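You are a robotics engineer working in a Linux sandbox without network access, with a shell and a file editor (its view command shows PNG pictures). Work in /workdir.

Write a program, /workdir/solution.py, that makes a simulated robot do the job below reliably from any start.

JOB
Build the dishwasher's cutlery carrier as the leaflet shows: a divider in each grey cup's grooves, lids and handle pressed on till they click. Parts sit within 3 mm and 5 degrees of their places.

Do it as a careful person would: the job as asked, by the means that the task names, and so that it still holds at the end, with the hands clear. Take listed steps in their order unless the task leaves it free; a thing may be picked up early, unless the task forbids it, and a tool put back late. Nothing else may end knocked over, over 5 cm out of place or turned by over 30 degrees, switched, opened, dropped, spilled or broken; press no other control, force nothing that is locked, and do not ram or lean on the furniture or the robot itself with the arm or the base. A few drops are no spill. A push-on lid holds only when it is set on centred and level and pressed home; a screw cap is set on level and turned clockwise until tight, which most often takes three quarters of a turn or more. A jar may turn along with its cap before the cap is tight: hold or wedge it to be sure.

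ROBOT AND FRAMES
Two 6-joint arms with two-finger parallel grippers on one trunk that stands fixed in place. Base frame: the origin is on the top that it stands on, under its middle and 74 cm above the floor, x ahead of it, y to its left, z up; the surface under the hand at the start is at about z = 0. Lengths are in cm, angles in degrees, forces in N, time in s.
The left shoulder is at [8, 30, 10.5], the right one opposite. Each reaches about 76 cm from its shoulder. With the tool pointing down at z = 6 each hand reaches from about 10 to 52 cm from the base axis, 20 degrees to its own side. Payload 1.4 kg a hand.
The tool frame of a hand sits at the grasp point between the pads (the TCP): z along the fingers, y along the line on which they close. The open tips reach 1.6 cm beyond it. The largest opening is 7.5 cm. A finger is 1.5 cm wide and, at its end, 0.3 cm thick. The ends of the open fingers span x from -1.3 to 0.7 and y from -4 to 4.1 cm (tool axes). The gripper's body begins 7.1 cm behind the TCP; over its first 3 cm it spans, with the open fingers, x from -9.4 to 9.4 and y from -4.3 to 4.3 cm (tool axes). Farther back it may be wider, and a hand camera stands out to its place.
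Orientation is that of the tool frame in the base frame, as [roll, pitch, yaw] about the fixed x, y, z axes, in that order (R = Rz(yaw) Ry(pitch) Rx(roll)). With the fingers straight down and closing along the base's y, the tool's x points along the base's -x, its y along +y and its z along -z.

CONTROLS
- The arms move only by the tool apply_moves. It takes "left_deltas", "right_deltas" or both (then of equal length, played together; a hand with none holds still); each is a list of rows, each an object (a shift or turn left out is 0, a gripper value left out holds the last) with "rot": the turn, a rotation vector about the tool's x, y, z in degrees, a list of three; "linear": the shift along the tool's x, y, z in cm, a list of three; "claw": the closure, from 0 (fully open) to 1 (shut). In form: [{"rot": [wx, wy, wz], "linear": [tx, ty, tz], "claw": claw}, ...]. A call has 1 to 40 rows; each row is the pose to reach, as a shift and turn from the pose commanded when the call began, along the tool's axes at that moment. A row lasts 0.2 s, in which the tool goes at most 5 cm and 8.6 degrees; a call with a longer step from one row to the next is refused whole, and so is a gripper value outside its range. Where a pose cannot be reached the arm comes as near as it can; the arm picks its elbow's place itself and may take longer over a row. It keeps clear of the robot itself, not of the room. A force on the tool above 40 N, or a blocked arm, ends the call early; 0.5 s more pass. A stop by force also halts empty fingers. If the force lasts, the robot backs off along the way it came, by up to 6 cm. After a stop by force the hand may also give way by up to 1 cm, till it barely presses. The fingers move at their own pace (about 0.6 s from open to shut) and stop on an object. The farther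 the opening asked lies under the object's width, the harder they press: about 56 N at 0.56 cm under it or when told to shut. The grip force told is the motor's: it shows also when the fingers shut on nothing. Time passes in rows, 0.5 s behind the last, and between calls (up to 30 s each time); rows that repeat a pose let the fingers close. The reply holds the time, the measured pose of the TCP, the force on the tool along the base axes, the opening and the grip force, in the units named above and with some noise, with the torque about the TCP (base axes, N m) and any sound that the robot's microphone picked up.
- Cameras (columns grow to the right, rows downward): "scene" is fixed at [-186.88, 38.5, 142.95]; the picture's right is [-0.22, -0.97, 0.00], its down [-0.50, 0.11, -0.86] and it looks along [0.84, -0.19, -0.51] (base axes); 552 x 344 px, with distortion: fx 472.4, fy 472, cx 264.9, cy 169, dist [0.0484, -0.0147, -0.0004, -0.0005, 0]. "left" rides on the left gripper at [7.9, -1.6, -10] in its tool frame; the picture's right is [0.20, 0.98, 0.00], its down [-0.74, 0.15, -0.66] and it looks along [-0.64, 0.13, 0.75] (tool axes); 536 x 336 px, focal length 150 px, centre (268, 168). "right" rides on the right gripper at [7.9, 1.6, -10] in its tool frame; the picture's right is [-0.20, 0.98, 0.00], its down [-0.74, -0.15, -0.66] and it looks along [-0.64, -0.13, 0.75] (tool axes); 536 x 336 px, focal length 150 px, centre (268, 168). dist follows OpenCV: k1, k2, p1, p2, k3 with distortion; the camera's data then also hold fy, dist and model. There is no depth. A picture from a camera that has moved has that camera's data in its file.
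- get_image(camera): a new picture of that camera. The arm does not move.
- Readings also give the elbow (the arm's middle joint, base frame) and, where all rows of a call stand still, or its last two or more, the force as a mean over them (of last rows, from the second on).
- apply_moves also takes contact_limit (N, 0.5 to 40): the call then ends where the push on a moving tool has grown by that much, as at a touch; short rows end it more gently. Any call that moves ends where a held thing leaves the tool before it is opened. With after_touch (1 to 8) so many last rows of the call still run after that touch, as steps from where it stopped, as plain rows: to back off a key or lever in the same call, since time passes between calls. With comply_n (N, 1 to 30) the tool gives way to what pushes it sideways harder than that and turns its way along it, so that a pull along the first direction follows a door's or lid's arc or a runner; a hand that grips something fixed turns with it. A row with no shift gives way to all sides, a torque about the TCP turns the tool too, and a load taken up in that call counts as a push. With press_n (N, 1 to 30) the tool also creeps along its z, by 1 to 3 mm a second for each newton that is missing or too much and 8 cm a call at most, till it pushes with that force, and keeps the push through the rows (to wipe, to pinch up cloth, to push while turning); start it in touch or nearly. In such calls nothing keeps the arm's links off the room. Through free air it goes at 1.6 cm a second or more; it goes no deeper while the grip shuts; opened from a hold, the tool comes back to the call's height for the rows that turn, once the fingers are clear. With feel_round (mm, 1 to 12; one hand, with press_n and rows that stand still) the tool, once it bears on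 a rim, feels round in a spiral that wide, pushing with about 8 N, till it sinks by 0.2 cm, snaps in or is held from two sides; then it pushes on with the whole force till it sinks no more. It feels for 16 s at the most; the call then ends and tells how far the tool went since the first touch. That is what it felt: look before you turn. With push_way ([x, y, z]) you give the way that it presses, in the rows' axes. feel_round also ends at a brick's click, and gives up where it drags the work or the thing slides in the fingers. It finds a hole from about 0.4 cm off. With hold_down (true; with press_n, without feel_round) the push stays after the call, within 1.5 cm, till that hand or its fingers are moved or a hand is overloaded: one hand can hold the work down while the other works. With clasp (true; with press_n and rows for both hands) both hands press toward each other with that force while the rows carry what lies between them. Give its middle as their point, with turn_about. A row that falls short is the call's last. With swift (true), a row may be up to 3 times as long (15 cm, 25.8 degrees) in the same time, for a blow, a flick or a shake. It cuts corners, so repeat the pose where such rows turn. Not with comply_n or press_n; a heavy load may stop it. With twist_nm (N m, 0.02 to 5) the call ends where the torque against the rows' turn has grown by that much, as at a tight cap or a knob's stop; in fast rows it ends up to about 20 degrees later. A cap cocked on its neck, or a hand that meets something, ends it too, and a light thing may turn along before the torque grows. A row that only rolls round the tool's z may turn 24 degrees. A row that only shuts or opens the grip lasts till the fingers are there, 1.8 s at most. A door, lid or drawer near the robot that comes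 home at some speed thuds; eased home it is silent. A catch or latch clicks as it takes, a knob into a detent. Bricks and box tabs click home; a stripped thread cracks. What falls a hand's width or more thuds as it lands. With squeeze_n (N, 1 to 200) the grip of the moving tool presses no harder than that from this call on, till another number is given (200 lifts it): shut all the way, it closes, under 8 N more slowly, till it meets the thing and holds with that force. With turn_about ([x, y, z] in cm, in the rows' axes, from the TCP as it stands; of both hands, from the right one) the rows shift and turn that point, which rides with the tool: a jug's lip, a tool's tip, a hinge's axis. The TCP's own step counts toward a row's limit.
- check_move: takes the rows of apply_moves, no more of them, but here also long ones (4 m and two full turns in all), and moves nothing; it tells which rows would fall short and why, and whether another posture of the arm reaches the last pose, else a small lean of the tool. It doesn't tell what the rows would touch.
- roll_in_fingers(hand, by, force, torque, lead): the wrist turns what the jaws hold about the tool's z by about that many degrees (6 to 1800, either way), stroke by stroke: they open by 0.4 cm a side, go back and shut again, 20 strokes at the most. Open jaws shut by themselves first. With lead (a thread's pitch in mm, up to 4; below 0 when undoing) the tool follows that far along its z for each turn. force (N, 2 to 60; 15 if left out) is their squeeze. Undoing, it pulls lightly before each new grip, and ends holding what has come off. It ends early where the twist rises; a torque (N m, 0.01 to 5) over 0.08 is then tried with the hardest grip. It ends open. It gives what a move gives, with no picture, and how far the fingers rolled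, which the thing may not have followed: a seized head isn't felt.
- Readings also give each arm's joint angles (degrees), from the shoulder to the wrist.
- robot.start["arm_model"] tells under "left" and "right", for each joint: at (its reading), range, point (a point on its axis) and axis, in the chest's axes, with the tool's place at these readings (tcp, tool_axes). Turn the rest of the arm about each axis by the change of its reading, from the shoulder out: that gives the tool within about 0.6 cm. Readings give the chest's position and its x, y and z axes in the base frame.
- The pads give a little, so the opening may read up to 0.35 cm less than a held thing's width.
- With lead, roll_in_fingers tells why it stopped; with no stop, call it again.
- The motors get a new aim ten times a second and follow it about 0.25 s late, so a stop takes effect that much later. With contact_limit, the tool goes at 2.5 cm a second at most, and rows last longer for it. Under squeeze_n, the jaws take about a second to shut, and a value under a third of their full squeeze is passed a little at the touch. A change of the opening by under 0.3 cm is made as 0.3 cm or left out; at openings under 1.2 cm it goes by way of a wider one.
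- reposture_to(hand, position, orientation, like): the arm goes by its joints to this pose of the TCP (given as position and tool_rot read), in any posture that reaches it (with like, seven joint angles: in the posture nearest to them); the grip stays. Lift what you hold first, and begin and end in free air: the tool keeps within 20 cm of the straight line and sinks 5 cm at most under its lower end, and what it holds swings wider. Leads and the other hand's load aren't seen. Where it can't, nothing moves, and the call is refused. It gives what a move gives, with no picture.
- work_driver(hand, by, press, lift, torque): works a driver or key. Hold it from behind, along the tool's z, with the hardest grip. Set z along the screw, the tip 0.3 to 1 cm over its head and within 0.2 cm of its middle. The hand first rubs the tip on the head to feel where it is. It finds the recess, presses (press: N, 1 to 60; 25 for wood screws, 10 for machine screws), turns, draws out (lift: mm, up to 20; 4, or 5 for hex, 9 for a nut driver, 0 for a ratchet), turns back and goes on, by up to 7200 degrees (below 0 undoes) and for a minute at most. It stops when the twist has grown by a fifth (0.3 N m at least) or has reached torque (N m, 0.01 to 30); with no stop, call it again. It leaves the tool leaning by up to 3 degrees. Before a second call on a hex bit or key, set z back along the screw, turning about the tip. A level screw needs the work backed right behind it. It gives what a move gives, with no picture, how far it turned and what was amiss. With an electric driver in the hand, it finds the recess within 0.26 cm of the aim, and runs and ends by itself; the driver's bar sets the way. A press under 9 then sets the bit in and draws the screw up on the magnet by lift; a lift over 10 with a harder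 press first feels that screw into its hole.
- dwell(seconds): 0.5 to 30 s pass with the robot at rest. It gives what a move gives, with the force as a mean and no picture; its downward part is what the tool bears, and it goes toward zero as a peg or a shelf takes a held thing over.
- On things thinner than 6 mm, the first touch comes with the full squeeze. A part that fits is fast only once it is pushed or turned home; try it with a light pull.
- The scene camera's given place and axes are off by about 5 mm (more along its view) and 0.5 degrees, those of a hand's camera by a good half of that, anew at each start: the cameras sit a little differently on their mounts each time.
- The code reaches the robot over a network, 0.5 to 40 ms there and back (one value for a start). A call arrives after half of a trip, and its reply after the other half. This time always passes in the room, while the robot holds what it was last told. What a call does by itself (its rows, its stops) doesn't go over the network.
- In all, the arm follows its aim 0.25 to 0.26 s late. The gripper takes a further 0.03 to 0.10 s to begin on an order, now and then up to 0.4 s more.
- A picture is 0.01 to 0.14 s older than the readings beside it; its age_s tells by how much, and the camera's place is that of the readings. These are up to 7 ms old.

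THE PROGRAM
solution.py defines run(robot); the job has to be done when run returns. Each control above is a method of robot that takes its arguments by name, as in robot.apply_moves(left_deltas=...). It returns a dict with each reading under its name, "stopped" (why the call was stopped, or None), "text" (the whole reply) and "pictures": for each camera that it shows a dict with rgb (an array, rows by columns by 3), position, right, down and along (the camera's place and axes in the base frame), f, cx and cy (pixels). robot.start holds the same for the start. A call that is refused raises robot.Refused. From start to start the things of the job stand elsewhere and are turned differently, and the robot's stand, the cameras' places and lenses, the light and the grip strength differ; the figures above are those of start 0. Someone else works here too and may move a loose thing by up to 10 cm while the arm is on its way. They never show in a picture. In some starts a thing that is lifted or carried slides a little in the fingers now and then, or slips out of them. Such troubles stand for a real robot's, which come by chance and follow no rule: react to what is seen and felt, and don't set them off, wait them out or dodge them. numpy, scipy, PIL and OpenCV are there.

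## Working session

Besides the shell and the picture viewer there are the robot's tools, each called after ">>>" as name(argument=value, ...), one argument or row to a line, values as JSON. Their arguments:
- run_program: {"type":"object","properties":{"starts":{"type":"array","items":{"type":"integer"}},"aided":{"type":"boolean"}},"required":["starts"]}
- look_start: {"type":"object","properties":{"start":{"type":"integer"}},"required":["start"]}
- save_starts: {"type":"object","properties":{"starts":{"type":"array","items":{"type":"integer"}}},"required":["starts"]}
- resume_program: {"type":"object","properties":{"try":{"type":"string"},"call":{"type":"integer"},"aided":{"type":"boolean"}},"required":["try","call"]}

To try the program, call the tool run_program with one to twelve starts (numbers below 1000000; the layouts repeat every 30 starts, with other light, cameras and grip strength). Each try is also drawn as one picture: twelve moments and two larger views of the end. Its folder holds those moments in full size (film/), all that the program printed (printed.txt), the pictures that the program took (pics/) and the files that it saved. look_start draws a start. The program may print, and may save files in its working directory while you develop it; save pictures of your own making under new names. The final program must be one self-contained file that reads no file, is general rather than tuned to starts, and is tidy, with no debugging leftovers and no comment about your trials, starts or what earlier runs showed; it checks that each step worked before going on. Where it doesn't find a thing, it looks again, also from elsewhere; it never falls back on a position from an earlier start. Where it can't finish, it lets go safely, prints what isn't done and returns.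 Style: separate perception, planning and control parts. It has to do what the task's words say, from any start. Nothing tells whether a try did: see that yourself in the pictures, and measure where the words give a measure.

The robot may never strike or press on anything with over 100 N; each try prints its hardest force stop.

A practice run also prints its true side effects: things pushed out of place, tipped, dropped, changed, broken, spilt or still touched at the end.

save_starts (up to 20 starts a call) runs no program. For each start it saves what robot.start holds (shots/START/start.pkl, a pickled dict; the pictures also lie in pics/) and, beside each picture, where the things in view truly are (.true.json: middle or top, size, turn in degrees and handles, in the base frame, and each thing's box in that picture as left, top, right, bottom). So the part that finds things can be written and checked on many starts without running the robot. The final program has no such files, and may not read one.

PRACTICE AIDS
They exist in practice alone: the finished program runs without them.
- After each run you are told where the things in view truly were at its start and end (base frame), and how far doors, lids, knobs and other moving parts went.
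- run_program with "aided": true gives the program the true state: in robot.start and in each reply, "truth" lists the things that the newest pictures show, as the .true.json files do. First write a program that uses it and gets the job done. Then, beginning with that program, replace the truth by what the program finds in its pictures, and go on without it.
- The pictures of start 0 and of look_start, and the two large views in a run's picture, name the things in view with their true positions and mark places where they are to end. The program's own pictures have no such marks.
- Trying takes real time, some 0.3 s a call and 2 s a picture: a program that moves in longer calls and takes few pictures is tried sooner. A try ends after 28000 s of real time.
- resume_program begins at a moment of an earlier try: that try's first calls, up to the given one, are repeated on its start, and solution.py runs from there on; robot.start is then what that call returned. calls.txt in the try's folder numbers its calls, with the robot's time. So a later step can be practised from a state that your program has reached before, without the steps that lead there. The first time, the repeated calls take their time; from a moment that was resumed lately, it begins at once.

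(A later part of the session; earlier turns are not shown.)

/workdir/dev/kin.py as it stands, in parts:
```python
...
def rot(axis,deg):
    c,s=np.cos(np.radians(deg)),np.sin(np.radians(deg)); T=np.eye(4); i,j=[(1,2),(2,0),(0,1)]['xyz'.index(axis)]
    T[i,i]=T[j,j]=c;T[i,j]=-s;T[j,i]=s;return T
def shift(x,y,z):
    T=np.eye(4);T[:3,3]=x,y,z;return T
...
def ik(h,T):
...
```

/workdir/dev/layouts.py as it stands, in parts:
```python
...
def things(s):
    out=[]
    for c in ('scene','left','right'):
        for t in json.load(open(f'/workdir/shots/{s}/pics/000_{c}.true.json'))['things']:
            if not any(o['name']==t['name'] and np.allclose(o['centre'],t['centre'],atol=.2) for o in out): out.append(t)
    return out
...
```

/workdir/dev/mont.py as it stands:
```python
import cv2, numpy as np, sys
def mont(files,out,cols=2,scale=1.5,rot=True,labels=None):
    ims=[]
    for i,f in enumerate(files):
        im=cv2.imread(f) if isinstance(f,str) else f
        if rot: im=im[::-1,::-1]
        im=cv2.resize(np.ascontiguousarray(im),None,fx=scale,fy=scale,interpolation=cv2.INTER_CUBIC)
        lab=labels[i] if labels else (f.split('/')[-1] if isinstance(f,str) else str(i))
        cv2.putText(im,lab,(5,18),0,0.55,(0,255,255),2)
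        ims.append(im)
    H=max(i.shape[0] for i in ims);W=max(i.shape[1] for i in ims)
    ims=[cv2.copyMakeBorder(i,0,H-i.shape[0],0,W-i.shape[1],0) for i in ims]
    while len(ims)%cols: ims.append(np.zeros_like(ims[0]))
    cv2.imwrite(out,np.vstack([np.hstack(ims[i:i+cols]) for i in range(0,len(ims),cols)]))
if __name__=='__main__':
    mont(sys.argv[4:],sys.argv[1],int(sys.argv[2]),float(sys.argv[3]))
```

>>> run_program(
  starts=[0],
  aided=true,
)

```text
start 0: the program ran to its end; ended at 80 s after 76 calls; force stops 0; side effects: none; picture: runs/005_start0/film.png
truly, at the start (base frame, cm): carrier frame middle [20.3, -8.7, 1.8], turned -86.0 degrees; cutlery cup middle [7.6, 9.5, 5.0], turned -107.0 degrees; divider middle [26.8, -32.7, 5.7], turned 1.0 degrees; cutlery cup middle [35.9, 23.6, 5.0], turned 95.0 degrees; divider middle [34.6, -32.6, 5.7], turned 1.0 degrees; cutlery cup middle [17.6, 25.2, 5.0], turned 44.0 degrees; divider middle [42.4, -32.5, 5.7], turned 1.0 degrees; small-parts cup middle [38.3, 12.2, 5.0], turned 118.0 degrees; slotted lid middle [32.6, -23.2, 1.3], turned -93.0 degrees; slotted lid middle [38.0, -6.2, 1.3], turned -104.0 degrees; slotted lid middle [34.7, -15.1, 1.3], turned -92.0 degrees; mesh lid middle [35.9, 2.7, 1.3], turned -87.0 degrees; carrier handle middle [30.7, -42.8, 10.1], turned -4.0 degrees; divider stand middle [34.6, -32.6, 1.5], turned 1.0 degrees; hot handle middle [33.9, 34.0, 1.3], turned -70.0 degrees; dome nut middle [41.4, 39.0, 1.1], turned -90.0 degrees
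truly, at the end (base frame, cm): carrier frame middle [20.3, -8.7, 1.8], turned -86.0 degrees; cutlery cup middle [7.6, 9.5, 5.0], turned -107.0 degrees; divider middle [26.8, -32.7, 5.7], turned 1.0 degrees; cutlery cup middle [35.9, 23.6, 5.0], turned 95.0 degrees; divider middle [34.6, -32.6, 5.7], turned 1.0 degrees; cutlery cup middle [17.6, 25.2, 5.0], turned 44.0 degrees; divider middle [42.4, -32.5, 5.7], turned 1.0 degrees; small-parts cup middle [38.3, 12.2, 5.0], turned 118.0 degrees; slotted lid middle [32.6, -23.2, 1.3], turned -93.0 degrees; slotted lid middle [38.0, -6.2, 1.3], turned -104.0 degrees; slotted lid middle [34.7, -15.1, 1.3], turned -92.0 degrees; mesh lid middle [35.9, 2.7, 1.3], turned -87.0 degrees; carrier handle middle [30.7, -42.8, 10.1], turned -4.0 degrees; bell cover middle [24.9, 35.0, 1.4], turned -90.0 degrees; bonnet nut middle [17.4, 35.0, 0.8], turned -90.0 degrees; hot handle middle [33.9, 34.0, 1.3], turned -70.0 degrees
'foot_top_z': [0.0, 2.6]}, {'name': 'dome nut', 'centre': [41.4, 39.0, 1.1], 'size': [3.9, 3.9, 2.2], 'yaw': -90.0, 'tilt': 0, 'foot_top_z': [0.0, 2.2]}], 'pictures': {}}
{'stopped': None, 'text': 'every row is in reach', 'every row is in reach': '', 'truth': [{'name': 'carrier frame', 'centre': [20.3, -8.7, 1.8], 'size': [29.6, 9.7, 3.6], 'yaw': -86.0, 'tilt': 0, 'foot_top_z': [0.0, 3.6]}, {'name': 'cutlery cup', 'centre': [7.6, 9.5, 5.0], 'size': [5.8, 9.0, 10.0], 'yaw': -107.0, 'tilt': 0, 'foot_top_z': [0.0, 10.0]}, {'name': 'divider', 'centre': [26.8, -32.7, 5.7], 'size': [5.1, 0.3, 8.9], 'yaw': 1.0, 'tilt': 0, 'foot_top_z': [1.2, 10.1]}, {'name': 'cutlery cup', 'centre': [35.9, 23.6, 5.0], 'size': [5.8, 9.0, 10.0], 'yaw': 95.0, 'tilt': 0, 'foot_top_z': [0.0, 10.0]}, {'name': 'divider', 'centre': [34.6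, -32.6, 5.7], 'size': [5.1, 0.3, 8.9], 'yaw': 1.0, 'tilt': 0, 'foot_top_z': [1.2, 10.1]}, {'name': 'cutlery cup', 'centre': [17.6, 25.2, 5.0], 'size': [5.8, 9.0, 10.0], 'yaw': 44.0, 'tilt': 0, 'foot_top_z': [0.0, 10.0]}, {'name': 'divider', 'centre': [42.4, -32.5, 5.7], 'size': [5.1, 0.3, 8.9], 'yaw': 1.0, 'tilt': 0, 'foot_top_z': [1.2, 10.1]}, {'name': 'small-parts cup', 'centre': [38.3, 12.2, 5.0], 'size': [5.8, 9.0, 10.0], 'yaw': 118.0, 'tilt': 0, 'foot_top_z': [0.0, 10.0]}, {'name': 'slotted lid', 'centre': [32.6, -23.2, 1.3], 'size': [5.8, 9.0, 2.6], 'yaw': -93.0, 'tilt': 0, 'foot_top_z': [0.0, 2.6]}, {'name': 'slotted lid', 'centre': [38.0, -6.2, 1.3], 'size': [5.8, 9.0, 2.6], 'yaw': -104.0, 'tilt': 0, 'foot_top_z': [0.0, 2.6]}, {'name': 'slotted lid', 'centre': [34.7, -15.1, 1.3], 'size': [5.8, 9.0, 2.6], 'yaw': -92.0, 'tilt': 0, 'foot_top_z': [0.0, 2.6]}, {'name': 'mesh lid', 'centre': [35.9, 2.7, 1.3], 'size': [5.8, 9.0, 2.6], 'yaw': -87.0, 'tilt': 0, 'foot_top_z': [0.0, 2.6]}, {'name': 'carrier handle', 'centre': [30.7, -42.8, 10.1], 'size': [28.1, 2.4, 17.8], 'yaw': -4.0, 'tilt': 0, 'foot_top_z': [1.2, 19.0]}, {'name': 'divider stand', 'centre': [34.6, -32.6, 1.5], 'size': [23.0, 6.0, 3.0], 'yaw': 1.0, 'tilt': 0, 'foot_top_z': [0.0, 3.0]}, {'name': 'hot handle', 'centre': [33.9, 34.0, 1.3], 'size': [6.0, 6.0, 2.6], 'yaw': -70.0, 'tilt': 0, 'foot_top_z': [0.0, 2.6]}, {'name': 'dome nut', 'centre': [41.4, 39.0, 1.1], 'size': [3.9, 3.9, 2.2], 'yaw': -90.0, 'tilt': 0, 'foot_top_z': [0.0, 2.2]}], 'pictures': {}}
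unreachable [30. 10. 24.] [ 53.12541351  22.45112136  53.57810426 108.78840091 128.03185452
  61.58569781]
unreachable [30. 10. 24.] None
```

```bash
cd /workdir; cat > dev/showlog.py <<'EOF'
import sys,pickle,numpy as np
sys.path.insert(0,'/workdir/dev')
from mont import mont
def pics(run): return [e for e in pickle.load(open(f'/workdir/runs/{run}/log.pkl','rb')) if e['kind']=='pic']
if __name__=='__main__':
    P=pics(sys.argv[1]); idx=eval(sys.argv[4]) if len(sys.argv)>4 else range(len(P))
    mont([P[i]['pic']['rgb'][...,::-1] for i in idx],'/workdir/dev/m.png',int(sys.argv[2]),float(sys.argv[3]),labels=[f"{i} {P[i]['tag']}" for i in idx])
EOF
python3 dev/showlog.py 005_start0 5 0.73; python3 -c "
import pickle,numpy as np
L=pickle.load(open('runs/005_start0/log.pkl','rb'))
print([round(e['dt'],2) for e in L])
np.set_printoptions(precision=2,suppress=True)
import sys; sys.path.insert(0,'dev')
from kin import *
for e in L:
    if e['kind']=='move':
        h=e['h'];print(h,e['cmd'][:3,3],np.array(e['rep'][h+'_position'])-e['cmd'][:3,3],np.delete(e['rep'][h+'_joint angles'],2)-ik(h,e['cmd']),e['rep'][h+'_wrist_force'],e['rep'][h+'_grip_width'])
"
```

```text
[1.33, 1.5, 2.71, 3.18, 1.01, 0.5, 0.55, 1.21, 0.76, 2.41, 3.33, 0.82, 1.88, 0.79, 0.84, 1.71, 0.74, 1.32, 0.79, 3.33, 1.12, 2.29, 0.72, 1.39, 0.75, 1.36, 2.08, 1.19, 1.61, 0.72, 1.87, 0.72, 1.61, 1.03, 2.0, 0.74, 2.74, 0.74, 1.79, 1.06, 3.64, 0.71, 1.88, 1.23, 2.49, 0.96, 1.97, 1.22, 1.4, 2.15, 2.11, 0.88, 1.69, 1.15, 1.23, 2.61, 1.51, 1.12, 1.45, 0.78, 1.47, 0.75, 1.47, 0.73, 1.62, 1.1, 1.53, 0.76, 1.63, 0.81, 2.66, 1.15, 3.93, 0.74]
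left [40. 30. 22.] [-0.26 -0.08 -0.27] [ 0.1  -0.51  1.13 -0.32  0.    0.  ] [-0.9, -0.3, -1.6] 7.5
right [ 40. -27.  22.] [-0.07 -0.13  0.15] [-0.41  0.12 -0.48  0.53 -0.5  -0.43] [0.9, 0.0, 1.0] 7.5
left [28. 12. 24.] [ 0.14 -0.24  0.02] [ 0.47  0.18 -0.15 -0.52  0.46  0.51] [-1.0, 0.4, -1.7] 7.5
right [ 26. -14.  24.] [-0.08  0.04  0.11] [ 0.28 -0.26  0.07 -0.16  0.25  0.37] [0.5, 0.4, 0.4] 7.5
left [28. 12. 24.] [ 0.14 -0.24  0.02] [ 0.37  0.18 -0.15 -0.52  0.46  0.61] [-0.6, -0.9, 0.7] 7.5
left [36. 30. 24.] [-0.15 -0.11  0.05] [ 0.2  -0.09 -0.03  0.32  0.   -0.4 ] [-0.4, -0.3, 0.0] 7.5
right [ 24. -12.  16.] [-0.15  0.02  0.04] [ 0.1  -0.44  0.43 -0.28 -0.2   0.2 ] [0.4, -0.8, -0.3] 7.5
right [29. -9.  8.] [-0.25  0.14  0.13] [ 0.51 -0.08 -0.19  0.43  0.09  0.02] [-1.4, -0.6, -1.0] 7.5
right [29. -9. 10.] [-0.01  0.09 -0.11] [ 0.21  0.5  -0.31  0.16  0.09  0.02] [-2.1, -0.9, -0.6] 7.5
right [ 29. -17.   7.] [-0.03  0.1  -0.06] [ 0.12  0.58 -0.4   0.42 -0.17  0.24] [0.8, 0.2, -0.5] 7.5
right [ 28. -22.   6.] [ 0.07  0.06 -0.07] [-0.01  0.63 -0.4   0.31 -0.17  0.11] [0.9, -0.4, 0.2] 7.5
right [ 21. -16.   8.] [-0.12  0.06  0.02] [ 0.09  0.23 -0.29  0.36 -0.3   0.19] [0.0, -0.9, 0.7] 7.5
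right [21. -5.  8.] [ 0.03 -0.15 -0.21] [-0.17 -0.11  0.7  -0.49 -0.1  -0.37] [0.6, -1.1, -0.3] 7.5
right [21.  5.  8.] [0.14 0.06 0.05] [-0.12  0.02 -0.18 -0.09  0.04 -0.2 ] [-0.1, 0.0, 0.0] 7.5
right [21. -0. 14.] [ 0.08  0.   -0.01] [-0.01 -0.07  0.11 -0.19  0.17  0.  ] [0.5, 0.7, 0.5] 7.5
right [28.  0.  9.] [-0.06 -0.09  0.14] [ 0.01 -0.43  0.41 -0.07 -0.04 -0.51] [-1.0, -1.4, -0.2] 7.5
right [35. -8.  8.] [-0.23 -0.3  -0.19] [-0.21 -0.23  0.96 -0.13 -0.1  -0.11] [1.7, -0.3, -0.2] 7.5
right [ 41. -15.   6.] [-0.2  -0.16  0.07] [-0.04 -0.5   0.71 -0.11  0.1  -0.34] [-1.1, -0.5, -0.2] 7.5
right [43. -7.  6.] [-0.17  0.03  0.23] [ 0.08 -0.92  1.07 -0.55 -0.06  0.32] [-0.4, -1.6, 0.1] 7.5
right [41.  2.  6.] [-0.18 -0.08  0.26] [ 0.03 -0.54  0.47  0.16 -0.18 -0.19] [0.1, -0.7, -0.3] 7.5
right [36. -4.  6.] [ 0.13 -0.15 -0.2 ] [-0.25  0.91 -0.86  0.74  0.16  0.21] [0.7, 0.1, 0.2] 7.5
right [ 35. -12.   6.] [-0.06  0.05 -0.24] [-0.08  0.06  0.41 -0.37 -0.5  -0.28] [0.8, 0.4, -0.6] 7.5
right [ 28. -20.  12.] [ 0.28  0.12 -0.03] [ 0.05  0.38 -0.35 -0.33  0.   -0.35] [0.4, 0.8, -0.7] 7.5
right [ 28. -25.   9.] [-0.11  0.13 -0.03] [ 0.4   0.31 -0.14  0.33  0.1   0.2 ] [0.5, -0.2, 0.7] 7.5
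right [ 27. -25.   7.] [-0.02  0.   -0.03] [-0.05  0.32 -0.16  0.14 -0.1  -0.45] [0.4, 0.2, -0.1] 7.5
right [ 27. -22.  15.] [ 0.   -0.09 -0.01] [-0.26 -0.22  0.2  -0.08 -0.1   0.04] [-1.8, -0.4, -1.0] 7.5
right [ 27. -30.  17.] [ 0.12  0.02 -0.13] [-0.1   0.22  0.18 -0.36 -0.15 -0.1 ] [-0.6, 0.3, -0.7] 7.5
right [ 30. -25.  22.] [-0.1  -0.15 -0.13] [-0.12  0.44 -0.15  0.61  0.17  0.1 ] [-0.5, -0.1, -1.0] 7.5
right [ 30. -43.  27.] [-0.02  0.1  -0.16] [ 0.5  -0.39  0.81 -0.41  0.63  0.37] [0.1, 0.4, 0.1] 7.5
right [ 20. -39.  23.] [0.24 0.07 0.02] [ 0.85 -0.09  0.16 -0.53  0.37  0.45] [0.4, -1.6, 0.8] 7.5
right [ 30. -43.  27.] [-0.2  -0.11 -0.04] [-0.3  -0.29  0.41 -0.11  0.13 -0.03] [-1.0, 0.6, -1.3] 7.5
right [ 30. -15.  25.] [-0.01  0.03 -0.08] [-0.18  0.1   0.13 -0.04 -0.59 -0.27] [0.4, 0.0, 1.5] 7.5
right [ 30. -15.  25.] [-0.01  0.01 -0.07] [-0.18  0.1   0.13 -0.04 -0.59 -0.27] [0.2, -0.1, 0.3] 7.5
right [ 30. -15.  25.] [ 0.04 -0.01 -0.08] [-0.18 -0.    0.23 -0.14 -0.29 -0.07] [0.6, 0.4, -0.2] 5.6
right [ 30. -15.  25.] [ 0.04 -0.01 -0.1 ] [-0.18 -0.    0.23 -0.14 -0.29 -0.07] [0.5, 0.3, -0.3] 3.81
right [ 30. -15.  25.] [ 0.05 -0.02 -0.1 ] [-0.18 -0.    0.23 -0.14 -0.29 -0.07] [0.1, 0.3, -0.3] 1.9
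right [ 30. -15.  25.] [ 0.05 -0.03 -0.1 ] [-0.28 -0.    0.23 -0.14 -0.29 -0.07] [0.2, -0.7, 0.0] 0.0
left [40. 24. 14.] [ 0.13  0.06 -0.06] [-0.08 -0.24  0.52 -0.78  0.   -0.38] [-0.6, 0.5, -0.4] 7.5
left [30. 26. 14.] [ 0.13 -0.11 -0.12] [ 0.18  0.58 -0.25  0.08  0.    0.18] [1.1, 0.7, 0.0] 7.5
left [22. 20. 14.] [ 0.21 -0.12 -0.02] [-0.25  0.23 -0.2  -0.32 -0.1   0.15] [0.1, -0.2, -0.4] 7.5
left [24. 30. 13.] [0.1  0.02 0.01] [ 0.46 -0.26 -0.02 -0.38  0.46 -0.04] [-1.0, -0.4, 0.1] 7.5
```

View /workdir/dev/m.png

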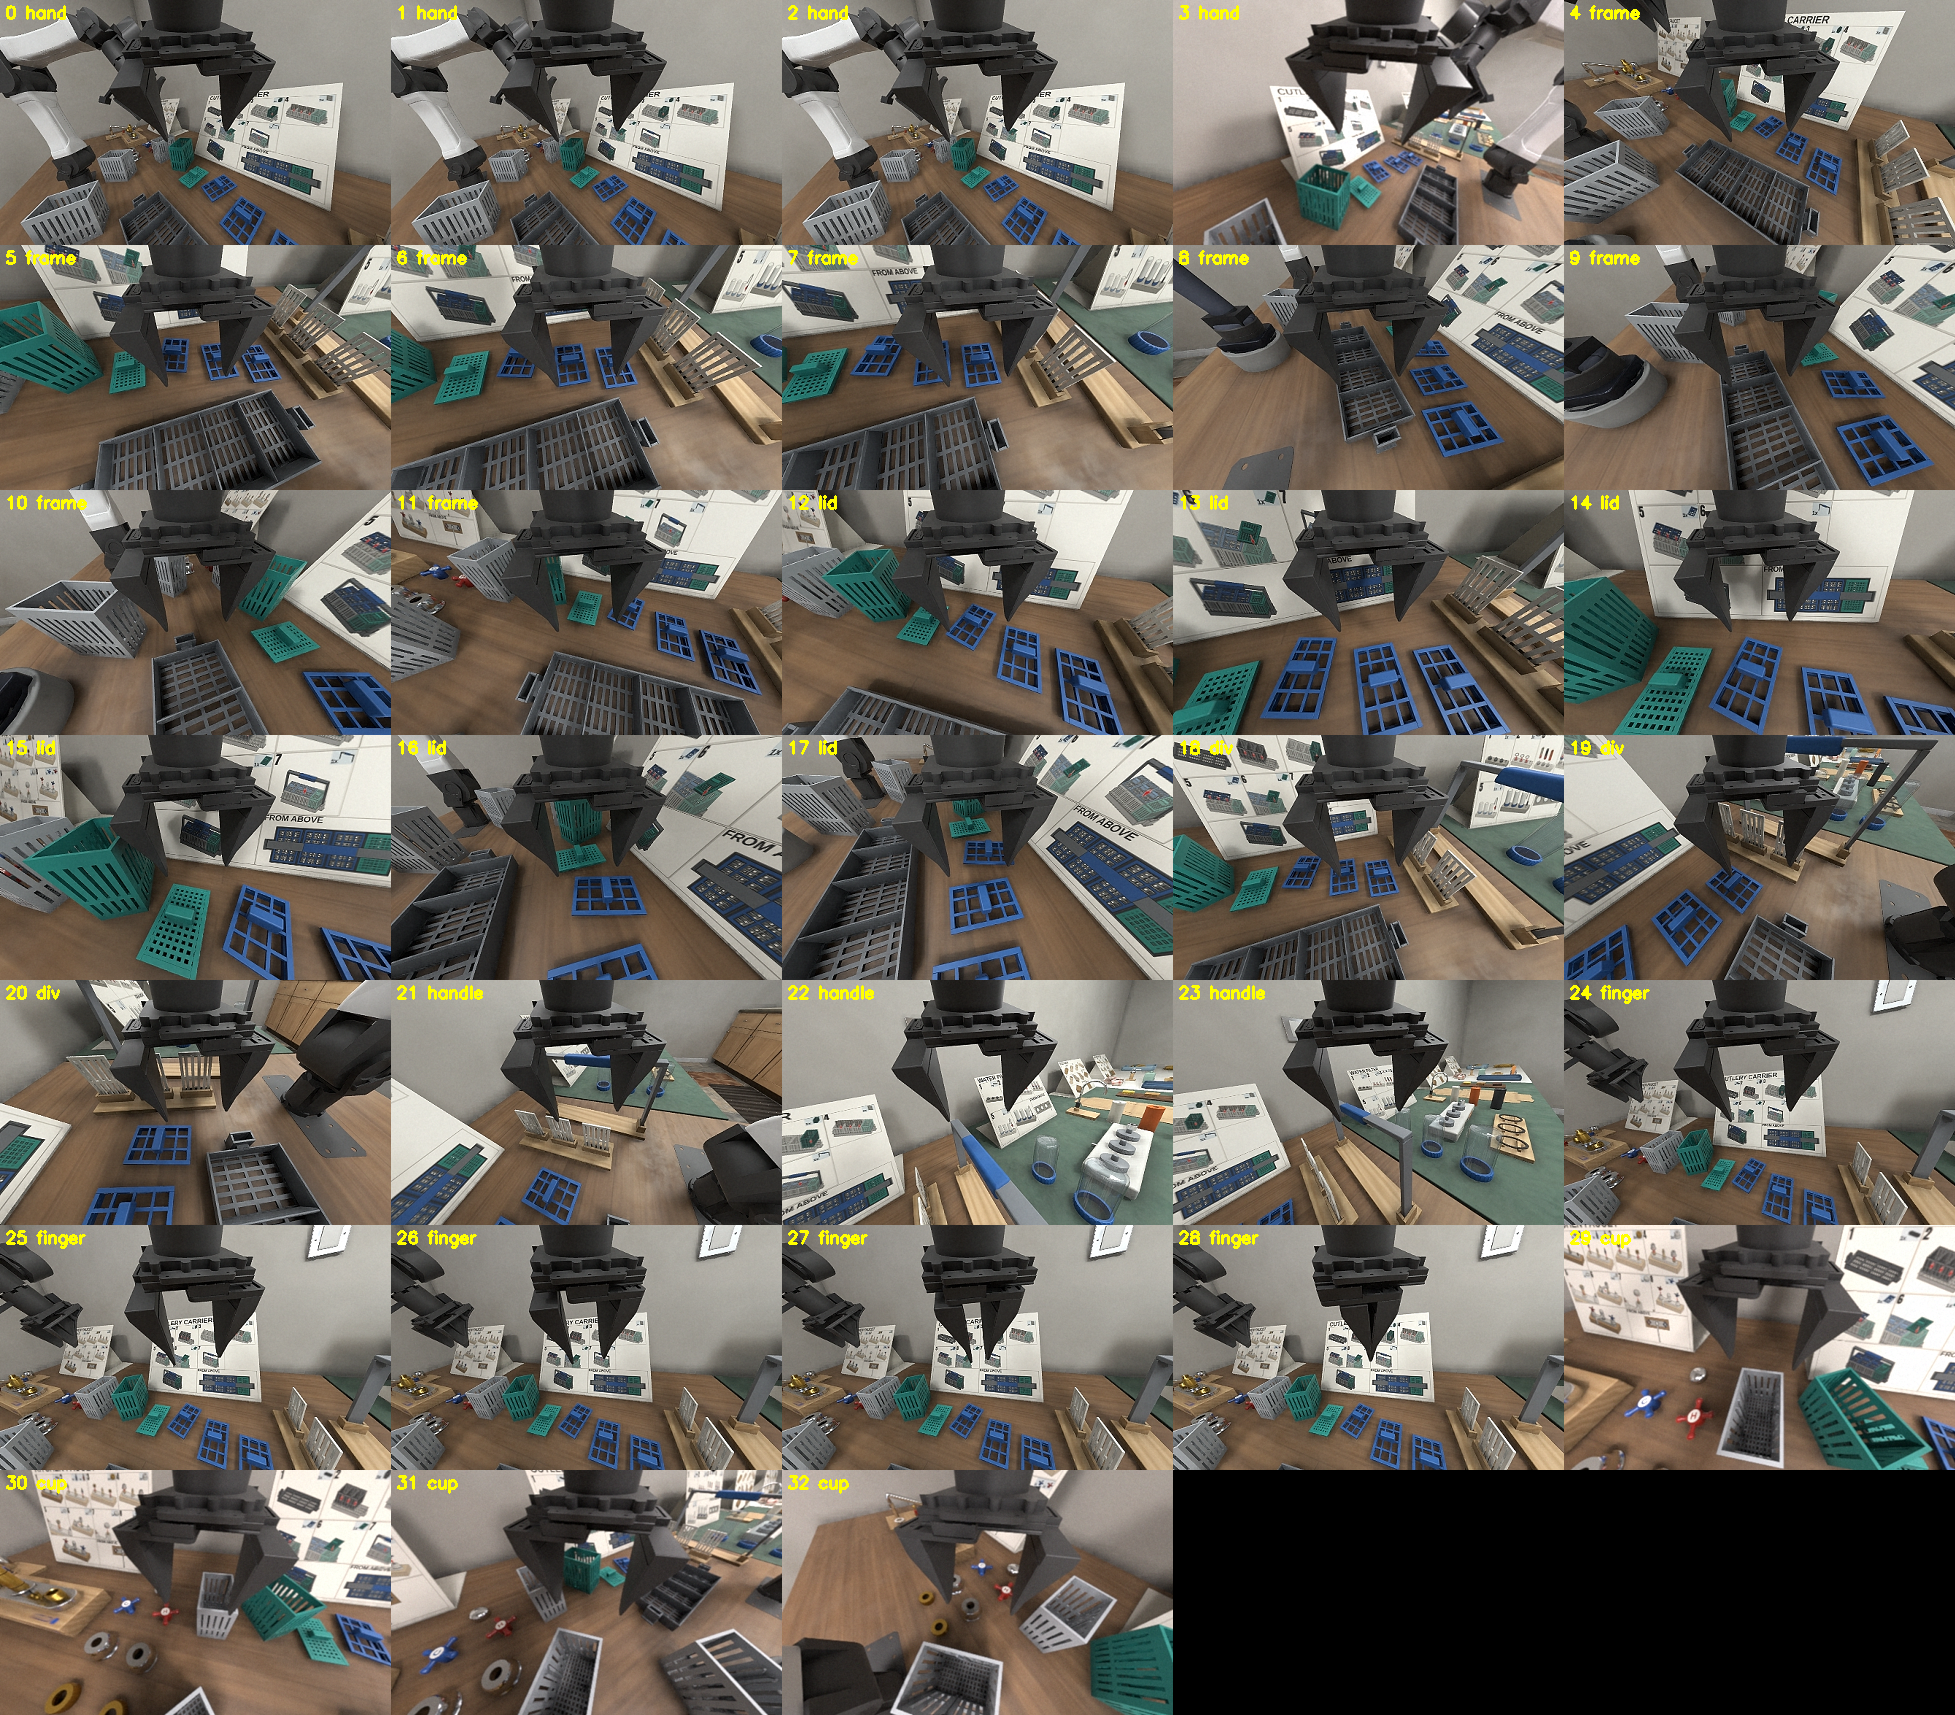

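```bash
cd /workdir; cat > dev/zoom.py <<'EOF'
import sys,pickle,numpy as np,cv2
sys.path.insert(0,'/workdir/dev')
from showlog import pics
from mont import mont
def crop(rgb,x,y,w,h,S,gamma=0.8):
    """x,y: centre in the upright (rotated by 180) picture"""
    im=np.ascontiguousarray(rgb[::-1,::-1,::-1])
    im=cv2.copyMakeBorder(im,h,h,w,w,0)
    c=im[y+h-h//2:y+2*h-h//2,x+w-w//2:x+2*w-w//2]
    c=(255*(c/255.)**gamma).astype(np.uint8)
    return cv2.resize(c,None,fx=S,fy=S,interpolation=cv2.INTER_CUBIC)
if __name__=='__main__':
    P=pics(sys.argv[1]); w,h,S,cols=map(int,sys.argv[2].split(','))
    specs=[tuple(map(int,a.split(','))) for a in sys.argv[3:]]
    mont([crop(P[i]['pic']['rgb'],x,y,w,h,S) for i,x,y in specs],'/workdir/dev/m.png',cols,1,rot=False,labels=[str(s) for s in specs])
EOF
python3 dev/zoom.py 005_start0 120,120,4,4 7,290,260 8,280,255 20,330,235 11,200,270 17,280,235 13,280,270 15,225,260 20,270,130 7,400,150 6,490,200 23,320,280 23,290,200
```

```text
(no output)
```

View /workdir/dev/m.png

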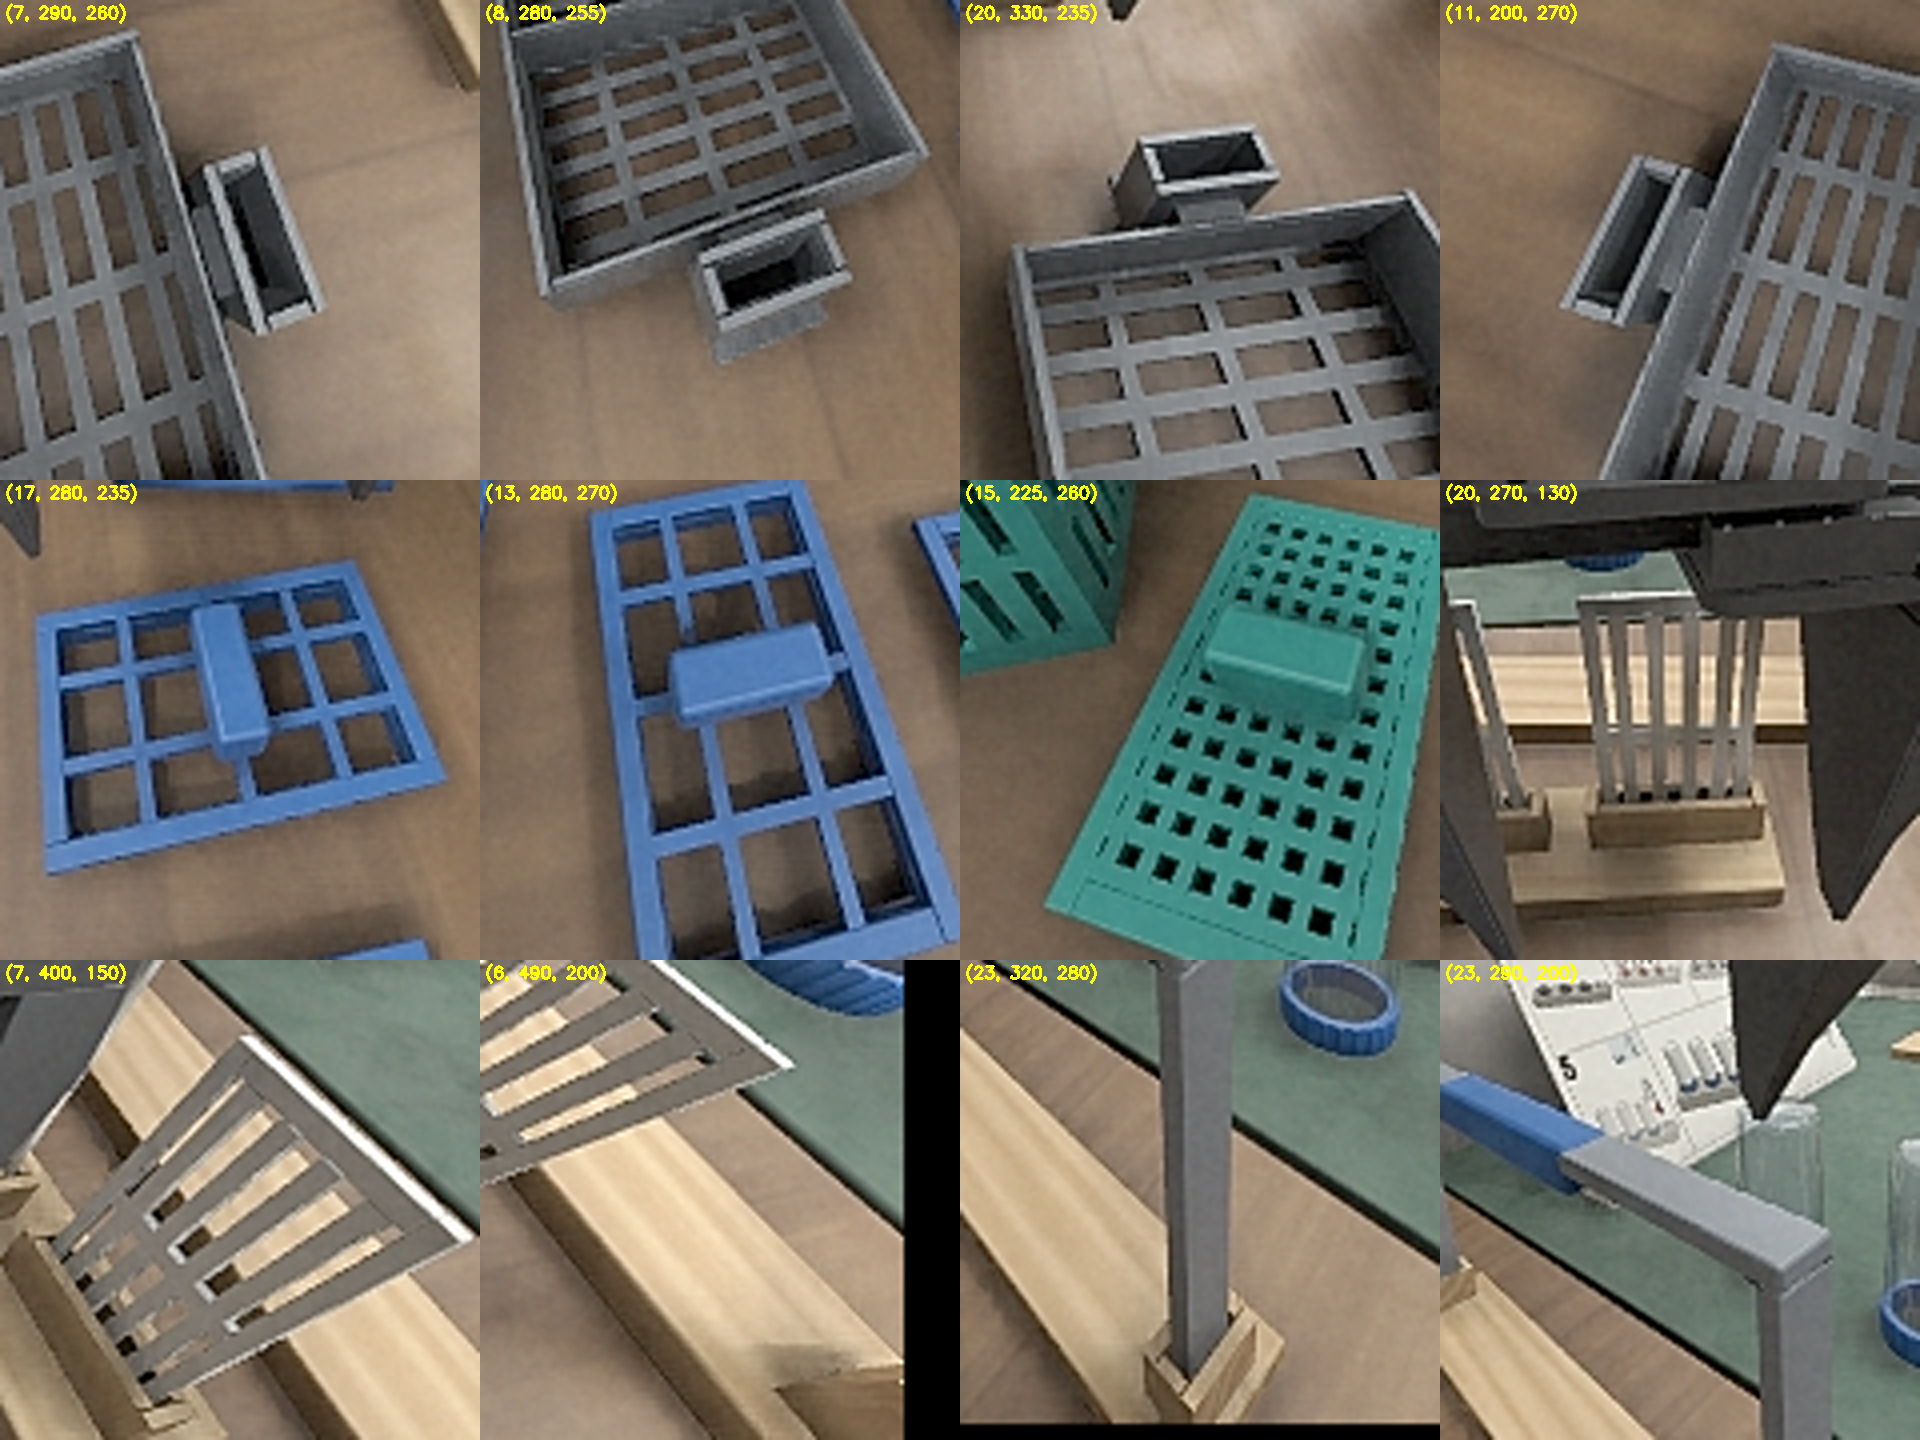

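```bash
cd /workdir; cat > dev/vis.py <<'EOF'
import numpy as np, cv2, itertools
from scipy.spatial.transform import Rotation as Rot
from scipy import ndimage
from kin import rot, shift
def inv(T):
    R=T[:3,:3].T; O=np.eye(4); O[:3,:3]=R; O[:3,3]=-R@T[:3,3]; return O
def apply(T,p): return p@T[:3,:3].T+T[:3,3]
def twist(v):
    T=np.eye(4); T[:3,:3]=Rot.from_rotvec(v[3:]).as_matrix(); T[:3,3]=v[:3]; return T
def untwist(T): return np.r_[T[:3,3],Rot.from_matrix(T[:3,:3]).as_rotvec()]
def place(x,y,z,yaw): return shift(x,y,z)@rot('z',yaw)

class Solid:
    """boxes: (x0,x1,y0,y1,z0,z1,fill), mirrored in x and y"""
    def __init__(s,boxes,spacing=0.3):
        B=[]
        for b in boxes:
            for sx,sy in itertools.product((1,-1),(1,-1)):
                B.append((sorted((sx*b[0],sx*b[1])),sorted((sy*b[2],sy*b[3])),b[4:6],b[6]))
        s.cuts=[np.unique(np.round([b[a] for b in B],3)) for a in range(3)]
        s.full=np.zeros([len(c)+1 for c in s.cuts],bool)
        for b in B:
            s.full[tuple(slice(*(np.searchsorted(s.cuts[a],np.round(b[a],3))+1)) for a in range(3))]=b[3]
        s.lo=np.array([c[0] for c in s.cuts]); s.hi=np.array([c[-1] for c in s.cuts])
        P,D,O,C,ID=[],[],[],[],[]
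        n=0
        for a in range(3):
            b,c=(a+1)%3,(a+2)%3
            F=s.full.transpose(a,b,c).astype(int)
            code=F[:,:-1,:-1]+2*F[:,1:,:-1]+4*F[:,:-1,1:]+8*F[:,1:,1:]
            kinds={1:(1,1,1),2:(-1,1,1),4:(1,-1,1),8:(-1,-1,1),14:(-1,-1,0),13:(1,-1,0),11:(-1,1,0),7:(1,1,0)}
            for j,k in zip(*np.nonzero(np.isin(code,list(kinds)).any(0))):
                i=0
                for key,run in itertools.groupby(code[:,j,k]):
                    m=len(list(run))
                    if key in kinds:
                        t0,t1=s.cuts[a][i-1],s.cuts[a][i+m-1]
                        cnt=int(round((t1-t0)/spacing))
                        if t1-t0>0.32:
                            cnt=max(cnt,1)
                            p=np.zeros((cnt,3)); p[:,a]=t0+(np.arange(cnt)+.5)/cnt*(t1-t0); p[:,b]=s.cuts[b][j]; p[:,c]=s.cuts[c][k]
                            o=np.zeros(3); o[b],o[c]=kinds[key][:2]
                            P.append(p);D.append(np.tile(np.eye(3)[a],(cnt,1)));O.append(np.tile(o,(cnt,1)));C.append(np.full(cnt,kinds[key][2],bool));ID.append(np.full(cnt,n));n+=1
                    i+=m
        s.p,s.d,s.out,s.convex,s.id=map(np.concatenate,(P,D,O,C,ID))
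    def hits(s,eye,pts,t0=0.,t1=1.):
        """does the ray from eye through pts meet the solid between the fractions t0 and t1"""
        d=pts-eye; d[np.abs(d)<1e-9]=1e-9
        a,b=(s.lo-eye)/d,(s.hi-eye)/d
        near=np.maximum(np.minimum(a,b).max(1),t0); far=np.minimum(np.maximum(a,b).min(1),t1)
        idx=np.nonzero(near<far)[0]; res=np.zeros(len(pts),bool)
        if len(idx)==0: return res
        d=d[idx]
        t=np.concatenate([(s.cuts[k]-eye[k])/d[:,k,None] for k in range(3)],1)
        t=np.sort(np.clip(t,near[idx,None],far[idx,None]),1)
        r,c=np.nonzero(t[:,1:]-t[:,:-1]>1e-6)
        m=(t[r,c]+t[r,c+1])/2
        inside=s.full[tuple(np.searchsorted(s.cuts[k],eye[k]+m*d[r,k]) for k in range(3))]
        res[idx[r[inside]]]=True
        return res

class View:
    def __init__(s,pic):
        s.rgb=pic['rgb']; s.f=pic['f']; s.c=np.array([pic['cx']-.5,pic['cy']-.5]); s.h,s.w=s.rgb.shape[:2]
        T=np.eye(4); T[:3,:3]=Rot.from_matrix(np.array([pic['right'],pic['down'],pic['along']]).T).as_matrix(); T[:3,3]=pic['position']; s.read=T; s.T=T
        s.img=cv2.GaussianBlur(np.log(s.rgb.astype(np.float32)+20),(0,0),.6)
    def project(s,pc): return s.f*pc[...,:2]/np.maximum(pc[...,2:],.5)+s.c
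def sample(img,uv):
    sh=uv.shape[:-1]; u=uv.reshape(-1,sh[-1],2).astype(np.float32)
    return cv2.remap(img,u,None,cv2.INTER_LINEAR,borderMode=cv2.BORDER_REPLICATE).reshape(sh+img.shape[2:])
def visible(view,solid,T,others=(),mask=None):
    """T: part in camera; returns indices of visible edge points and which of them are on the outline"""
    eye=inv(T)[:3,3]
    pc=apply(T,solid.p); uv=view.project(pc)
    ok=(pc[:,2]>1.5)&(uv>2).all(1)&(uv<[view.w-3,view.h-3]).all(1)
    facing=((eye-solid.p)*solid.out>0).sum(1)
    ok&=np.where(solid.convex,facing>0,facing==2)
    i=np.nonzero(ok)[0]
    if mask is not None: i=i[~mask[uv[i,1].round().astype(int),uv[i,0].round().astype(int)]]
    lifted=solid.p+.02*solid.out
    i=i[~solid.hits(eye,lifted[i])]
    for so,To in others:
        Ti=inv(To); i=i[~so.hits(Ti[:3,3],apply(Ti@T,lifted[i]))]
    outline=(facing[i]==1)&~solid.hits(eye,lifted[i],1.,50.)
    return i,outline
def normals(view,pc,dc):
    t=dc[:,:2]*pc[:,2:]-pc[:,:2]*dc[:,2:]
    L=np.linalg.norm(t,axis=1)+1e-9
    return np.stack([-t[:,1],t[:,0]],1)/L[:,None],L*view.f/pc[:,2]**2
def match(view,uv,n,reach,sigma):
    """soft nearest edge along the normals: offsets and weights"""
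    k=np.arange(-reach-.5,reach+.6,.5)
    tang=np.stack([n[:,1],-n[:,0]],1)
    prof=sum(sample(view.img,uv[:,None]+k[None,:,None]*n[:,None]+a*tang[:,None]) for a in (-1,0,1))/3
    g=prof[:,2:]-prof[:,:-2]; k=k[1:-1]
    m=g.mean(2); g=np.sqrt(m**2+4*((g-m[...,None])**2).sum(2))
    peak=(g[:,1:-1]>=g[:,2:])&(g[:,1:-1]>g[:,:-2])
    a,b,c=g[:,:-2],g[:,1:-1],g[:,2:]
    pos=k[1:-1]+.25*(a-c)/np.minimum(a-2*b+c,-1e-6)*peak
    w=peak*b**2/(b**2+.06**2)*np.exp(-.5*(pos/sigma)**2)
    j=w.argmax(1); r=np.arange(len(j))
    return pos[r,j],w[r,j]
def jac(view,pc,n):
    gp=np.c_[n,-(n*pc[:,:2]).sum(1)/pc[:,2]]*view.f/pc[:,2:]
    return np.c_[gp,np.cross(pc,gp)]
def hand_mask(h):
    m=np.zeros((336,536),np.uint8)
    for poly in ([[200,0],[310,0],[312,40],[352,42],[352,70],[382,85],[352,135],[311,185],[299,150],[298,108],[215,98],[233,198],[222,198],[168,145],[147,118],[165,72],[188,40],[205,35]],):
        cv2.fillPoly(m,[np.array(poly)],1)
    m=cv2.dilate(m,np.ones((7,7),np.uint8))
    m=m[::-1,::-1] if h=='right' else m[::-1]
    return m>0
def fit_scene(view,items,Tcam,mask,sched=(6,4,3,2,1.5,1,1,.8),only=None):
    """items: (solid, world pose); refines the camera pose"""
    W=inv(Tcam)
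    for it,sg in enumerate(sched):
        if it%3==0:
            pts=[];dirs=[]
            for k,(so,T) in enumerate(items):
                if only is not None and k not in only: continue
                i,_=visible(view,so,W@T,[(a,W@b) for j,(a,b) in enumerate(items) if j!=k],mask)
                pts.append(apply(T,so.p[i]));dirs.append(so.d[i]@T[:3,:3].T)
            pts=np.concatenate(pts);dirs=np.concatenate(dirs)
        if len(pts)<20: return Tcam,0
        for _ in range(2):
            pc=apply(W,pts); n,L=normals(view,pc,dirs@W[:3,:3].T)
            r,w=match(view,view.project(pc),n,np.ceil(2.5*sg),sg)
            base=np.minimum(L*.3/2,1); w=w*base
            J=jac(view,pc,n)
            dx=np.linalg.solve(J.T@(J*w[:,None])+np.diag([1,1,1,300,300,300.]),J.T@(w*r))
            W=twist(dx)@W
    return inv(W),w.sum()/base.sum()
def overlay(view,items,Tcam,mask=None,S=3):
    im=cv2.resize(np.ascontiguousarray((255*(view.rgb[...,::-1]/255.)**.8).astype(np.uint8)),None,fx=S,fy=S,interpolation=cv2.INTER_CUBIC)
    W=inv(Tcam)
    for k,(so,T) in enumerate(items):
        i,o=visible(view,so,W@T,[(a,W@b) for j,(a,b) in enumerate(items) if j!=k],mask)
        uv=(view.project(apply(W@T,so.p[i]))+.5)*S-.5
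        for (u,v),oo in zip(uv,o): cv2.circle(im,(int(u*8),int(v*8)),6,(0,255,255) if oo else (0,0,255),-1,cv2.LINE_AA,3)
    return im
def rectify(view,Tpc,origin,eu,ev,ur,vr,ppc=60):
    u=np.arange(ur[0],ur[1],1/ppc); v=np.arange(vr[1],vr[0],-1/ppc)
    P=np.array(origin,float)+u[None,:,None]*np.array(eu)+v[:,None,None]*np.array(ev)
    uv=view.project(apply(Tpc,P)).astype(np.float32)
    im=cv2.remap(np.ascontiguousarray(view.rgb[...,::-1]),uv,None,cv2.INTER_CUBIC)
    im=(255*(im/255.)**.75).astype(np.uint8)
    for x in np.arange(np.ceil(ur[0]*2)/2,ur[1],.5):
        X=int(round((x-ur[0])*ppc))
        for y in np.arange(np.ceil(vr[0]*2)/2,vr[1],.5):
            Y=int(round((vr[1]-y)*ppc)); cv2.circle(im,(X,Y),2 if x%1==0 and y%1==0 else 1,(0,0,255),-1)
        if x%1==0: cv2.putText(im,'%d'%x,(X-6,im.shape[0]-4),0,.45,(0,255,255),1)
    for y in np.arange(np.ceil(vr[0]),vr[1]): cv2.putText(im,'%d'%y,(2,int((vr[1]-y)*ppc)+5),0,.45,(0,255,255),1)
    return im
EOF
cat > dev/geo0.py <<'EOF'
from vis import *
from showlog import pics
from mont import mont
import pickle,json
from layouts import things
cup=Solid([(0,2.9,0,4.5,0,10,1),(0,2.62,0,4.22,.3,10,0)])
lid=Solid([(0,2.9,0,4.5,.7,1,1)])
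frame=Solid([(0,12.6,0,4.85,0,3.6,1),(0,12.4,0,4.65,.3,3.6,0)])
div=Solid([(0,2.55,0,.13,0,8.9,1)])
M={'cutlery cup':cup,'small-parts cup':cup,'slotted lid':lid,'mesh lid':lid,'divider':div}
def items(s,M):
    return [(M[t['name']],place(*t['centre'][:2],t['foot_top_z'][0],t['yaw'])) for t in things(s) if t['name'] in M]
if __name__=='__main__':
    P=pics('005_start0'); I=items(0,M); out=[]
    for k in (5,12,13,17):
        v=View(P[k]['pic']); m=hand_mask(P[k]['h'])
        out.append(overlay(v,I,v.read,m,2))
    mont(out,'m.png',2,.9)
EOF
cd dev; python3 geo0.py
```

```text
(no output)
```

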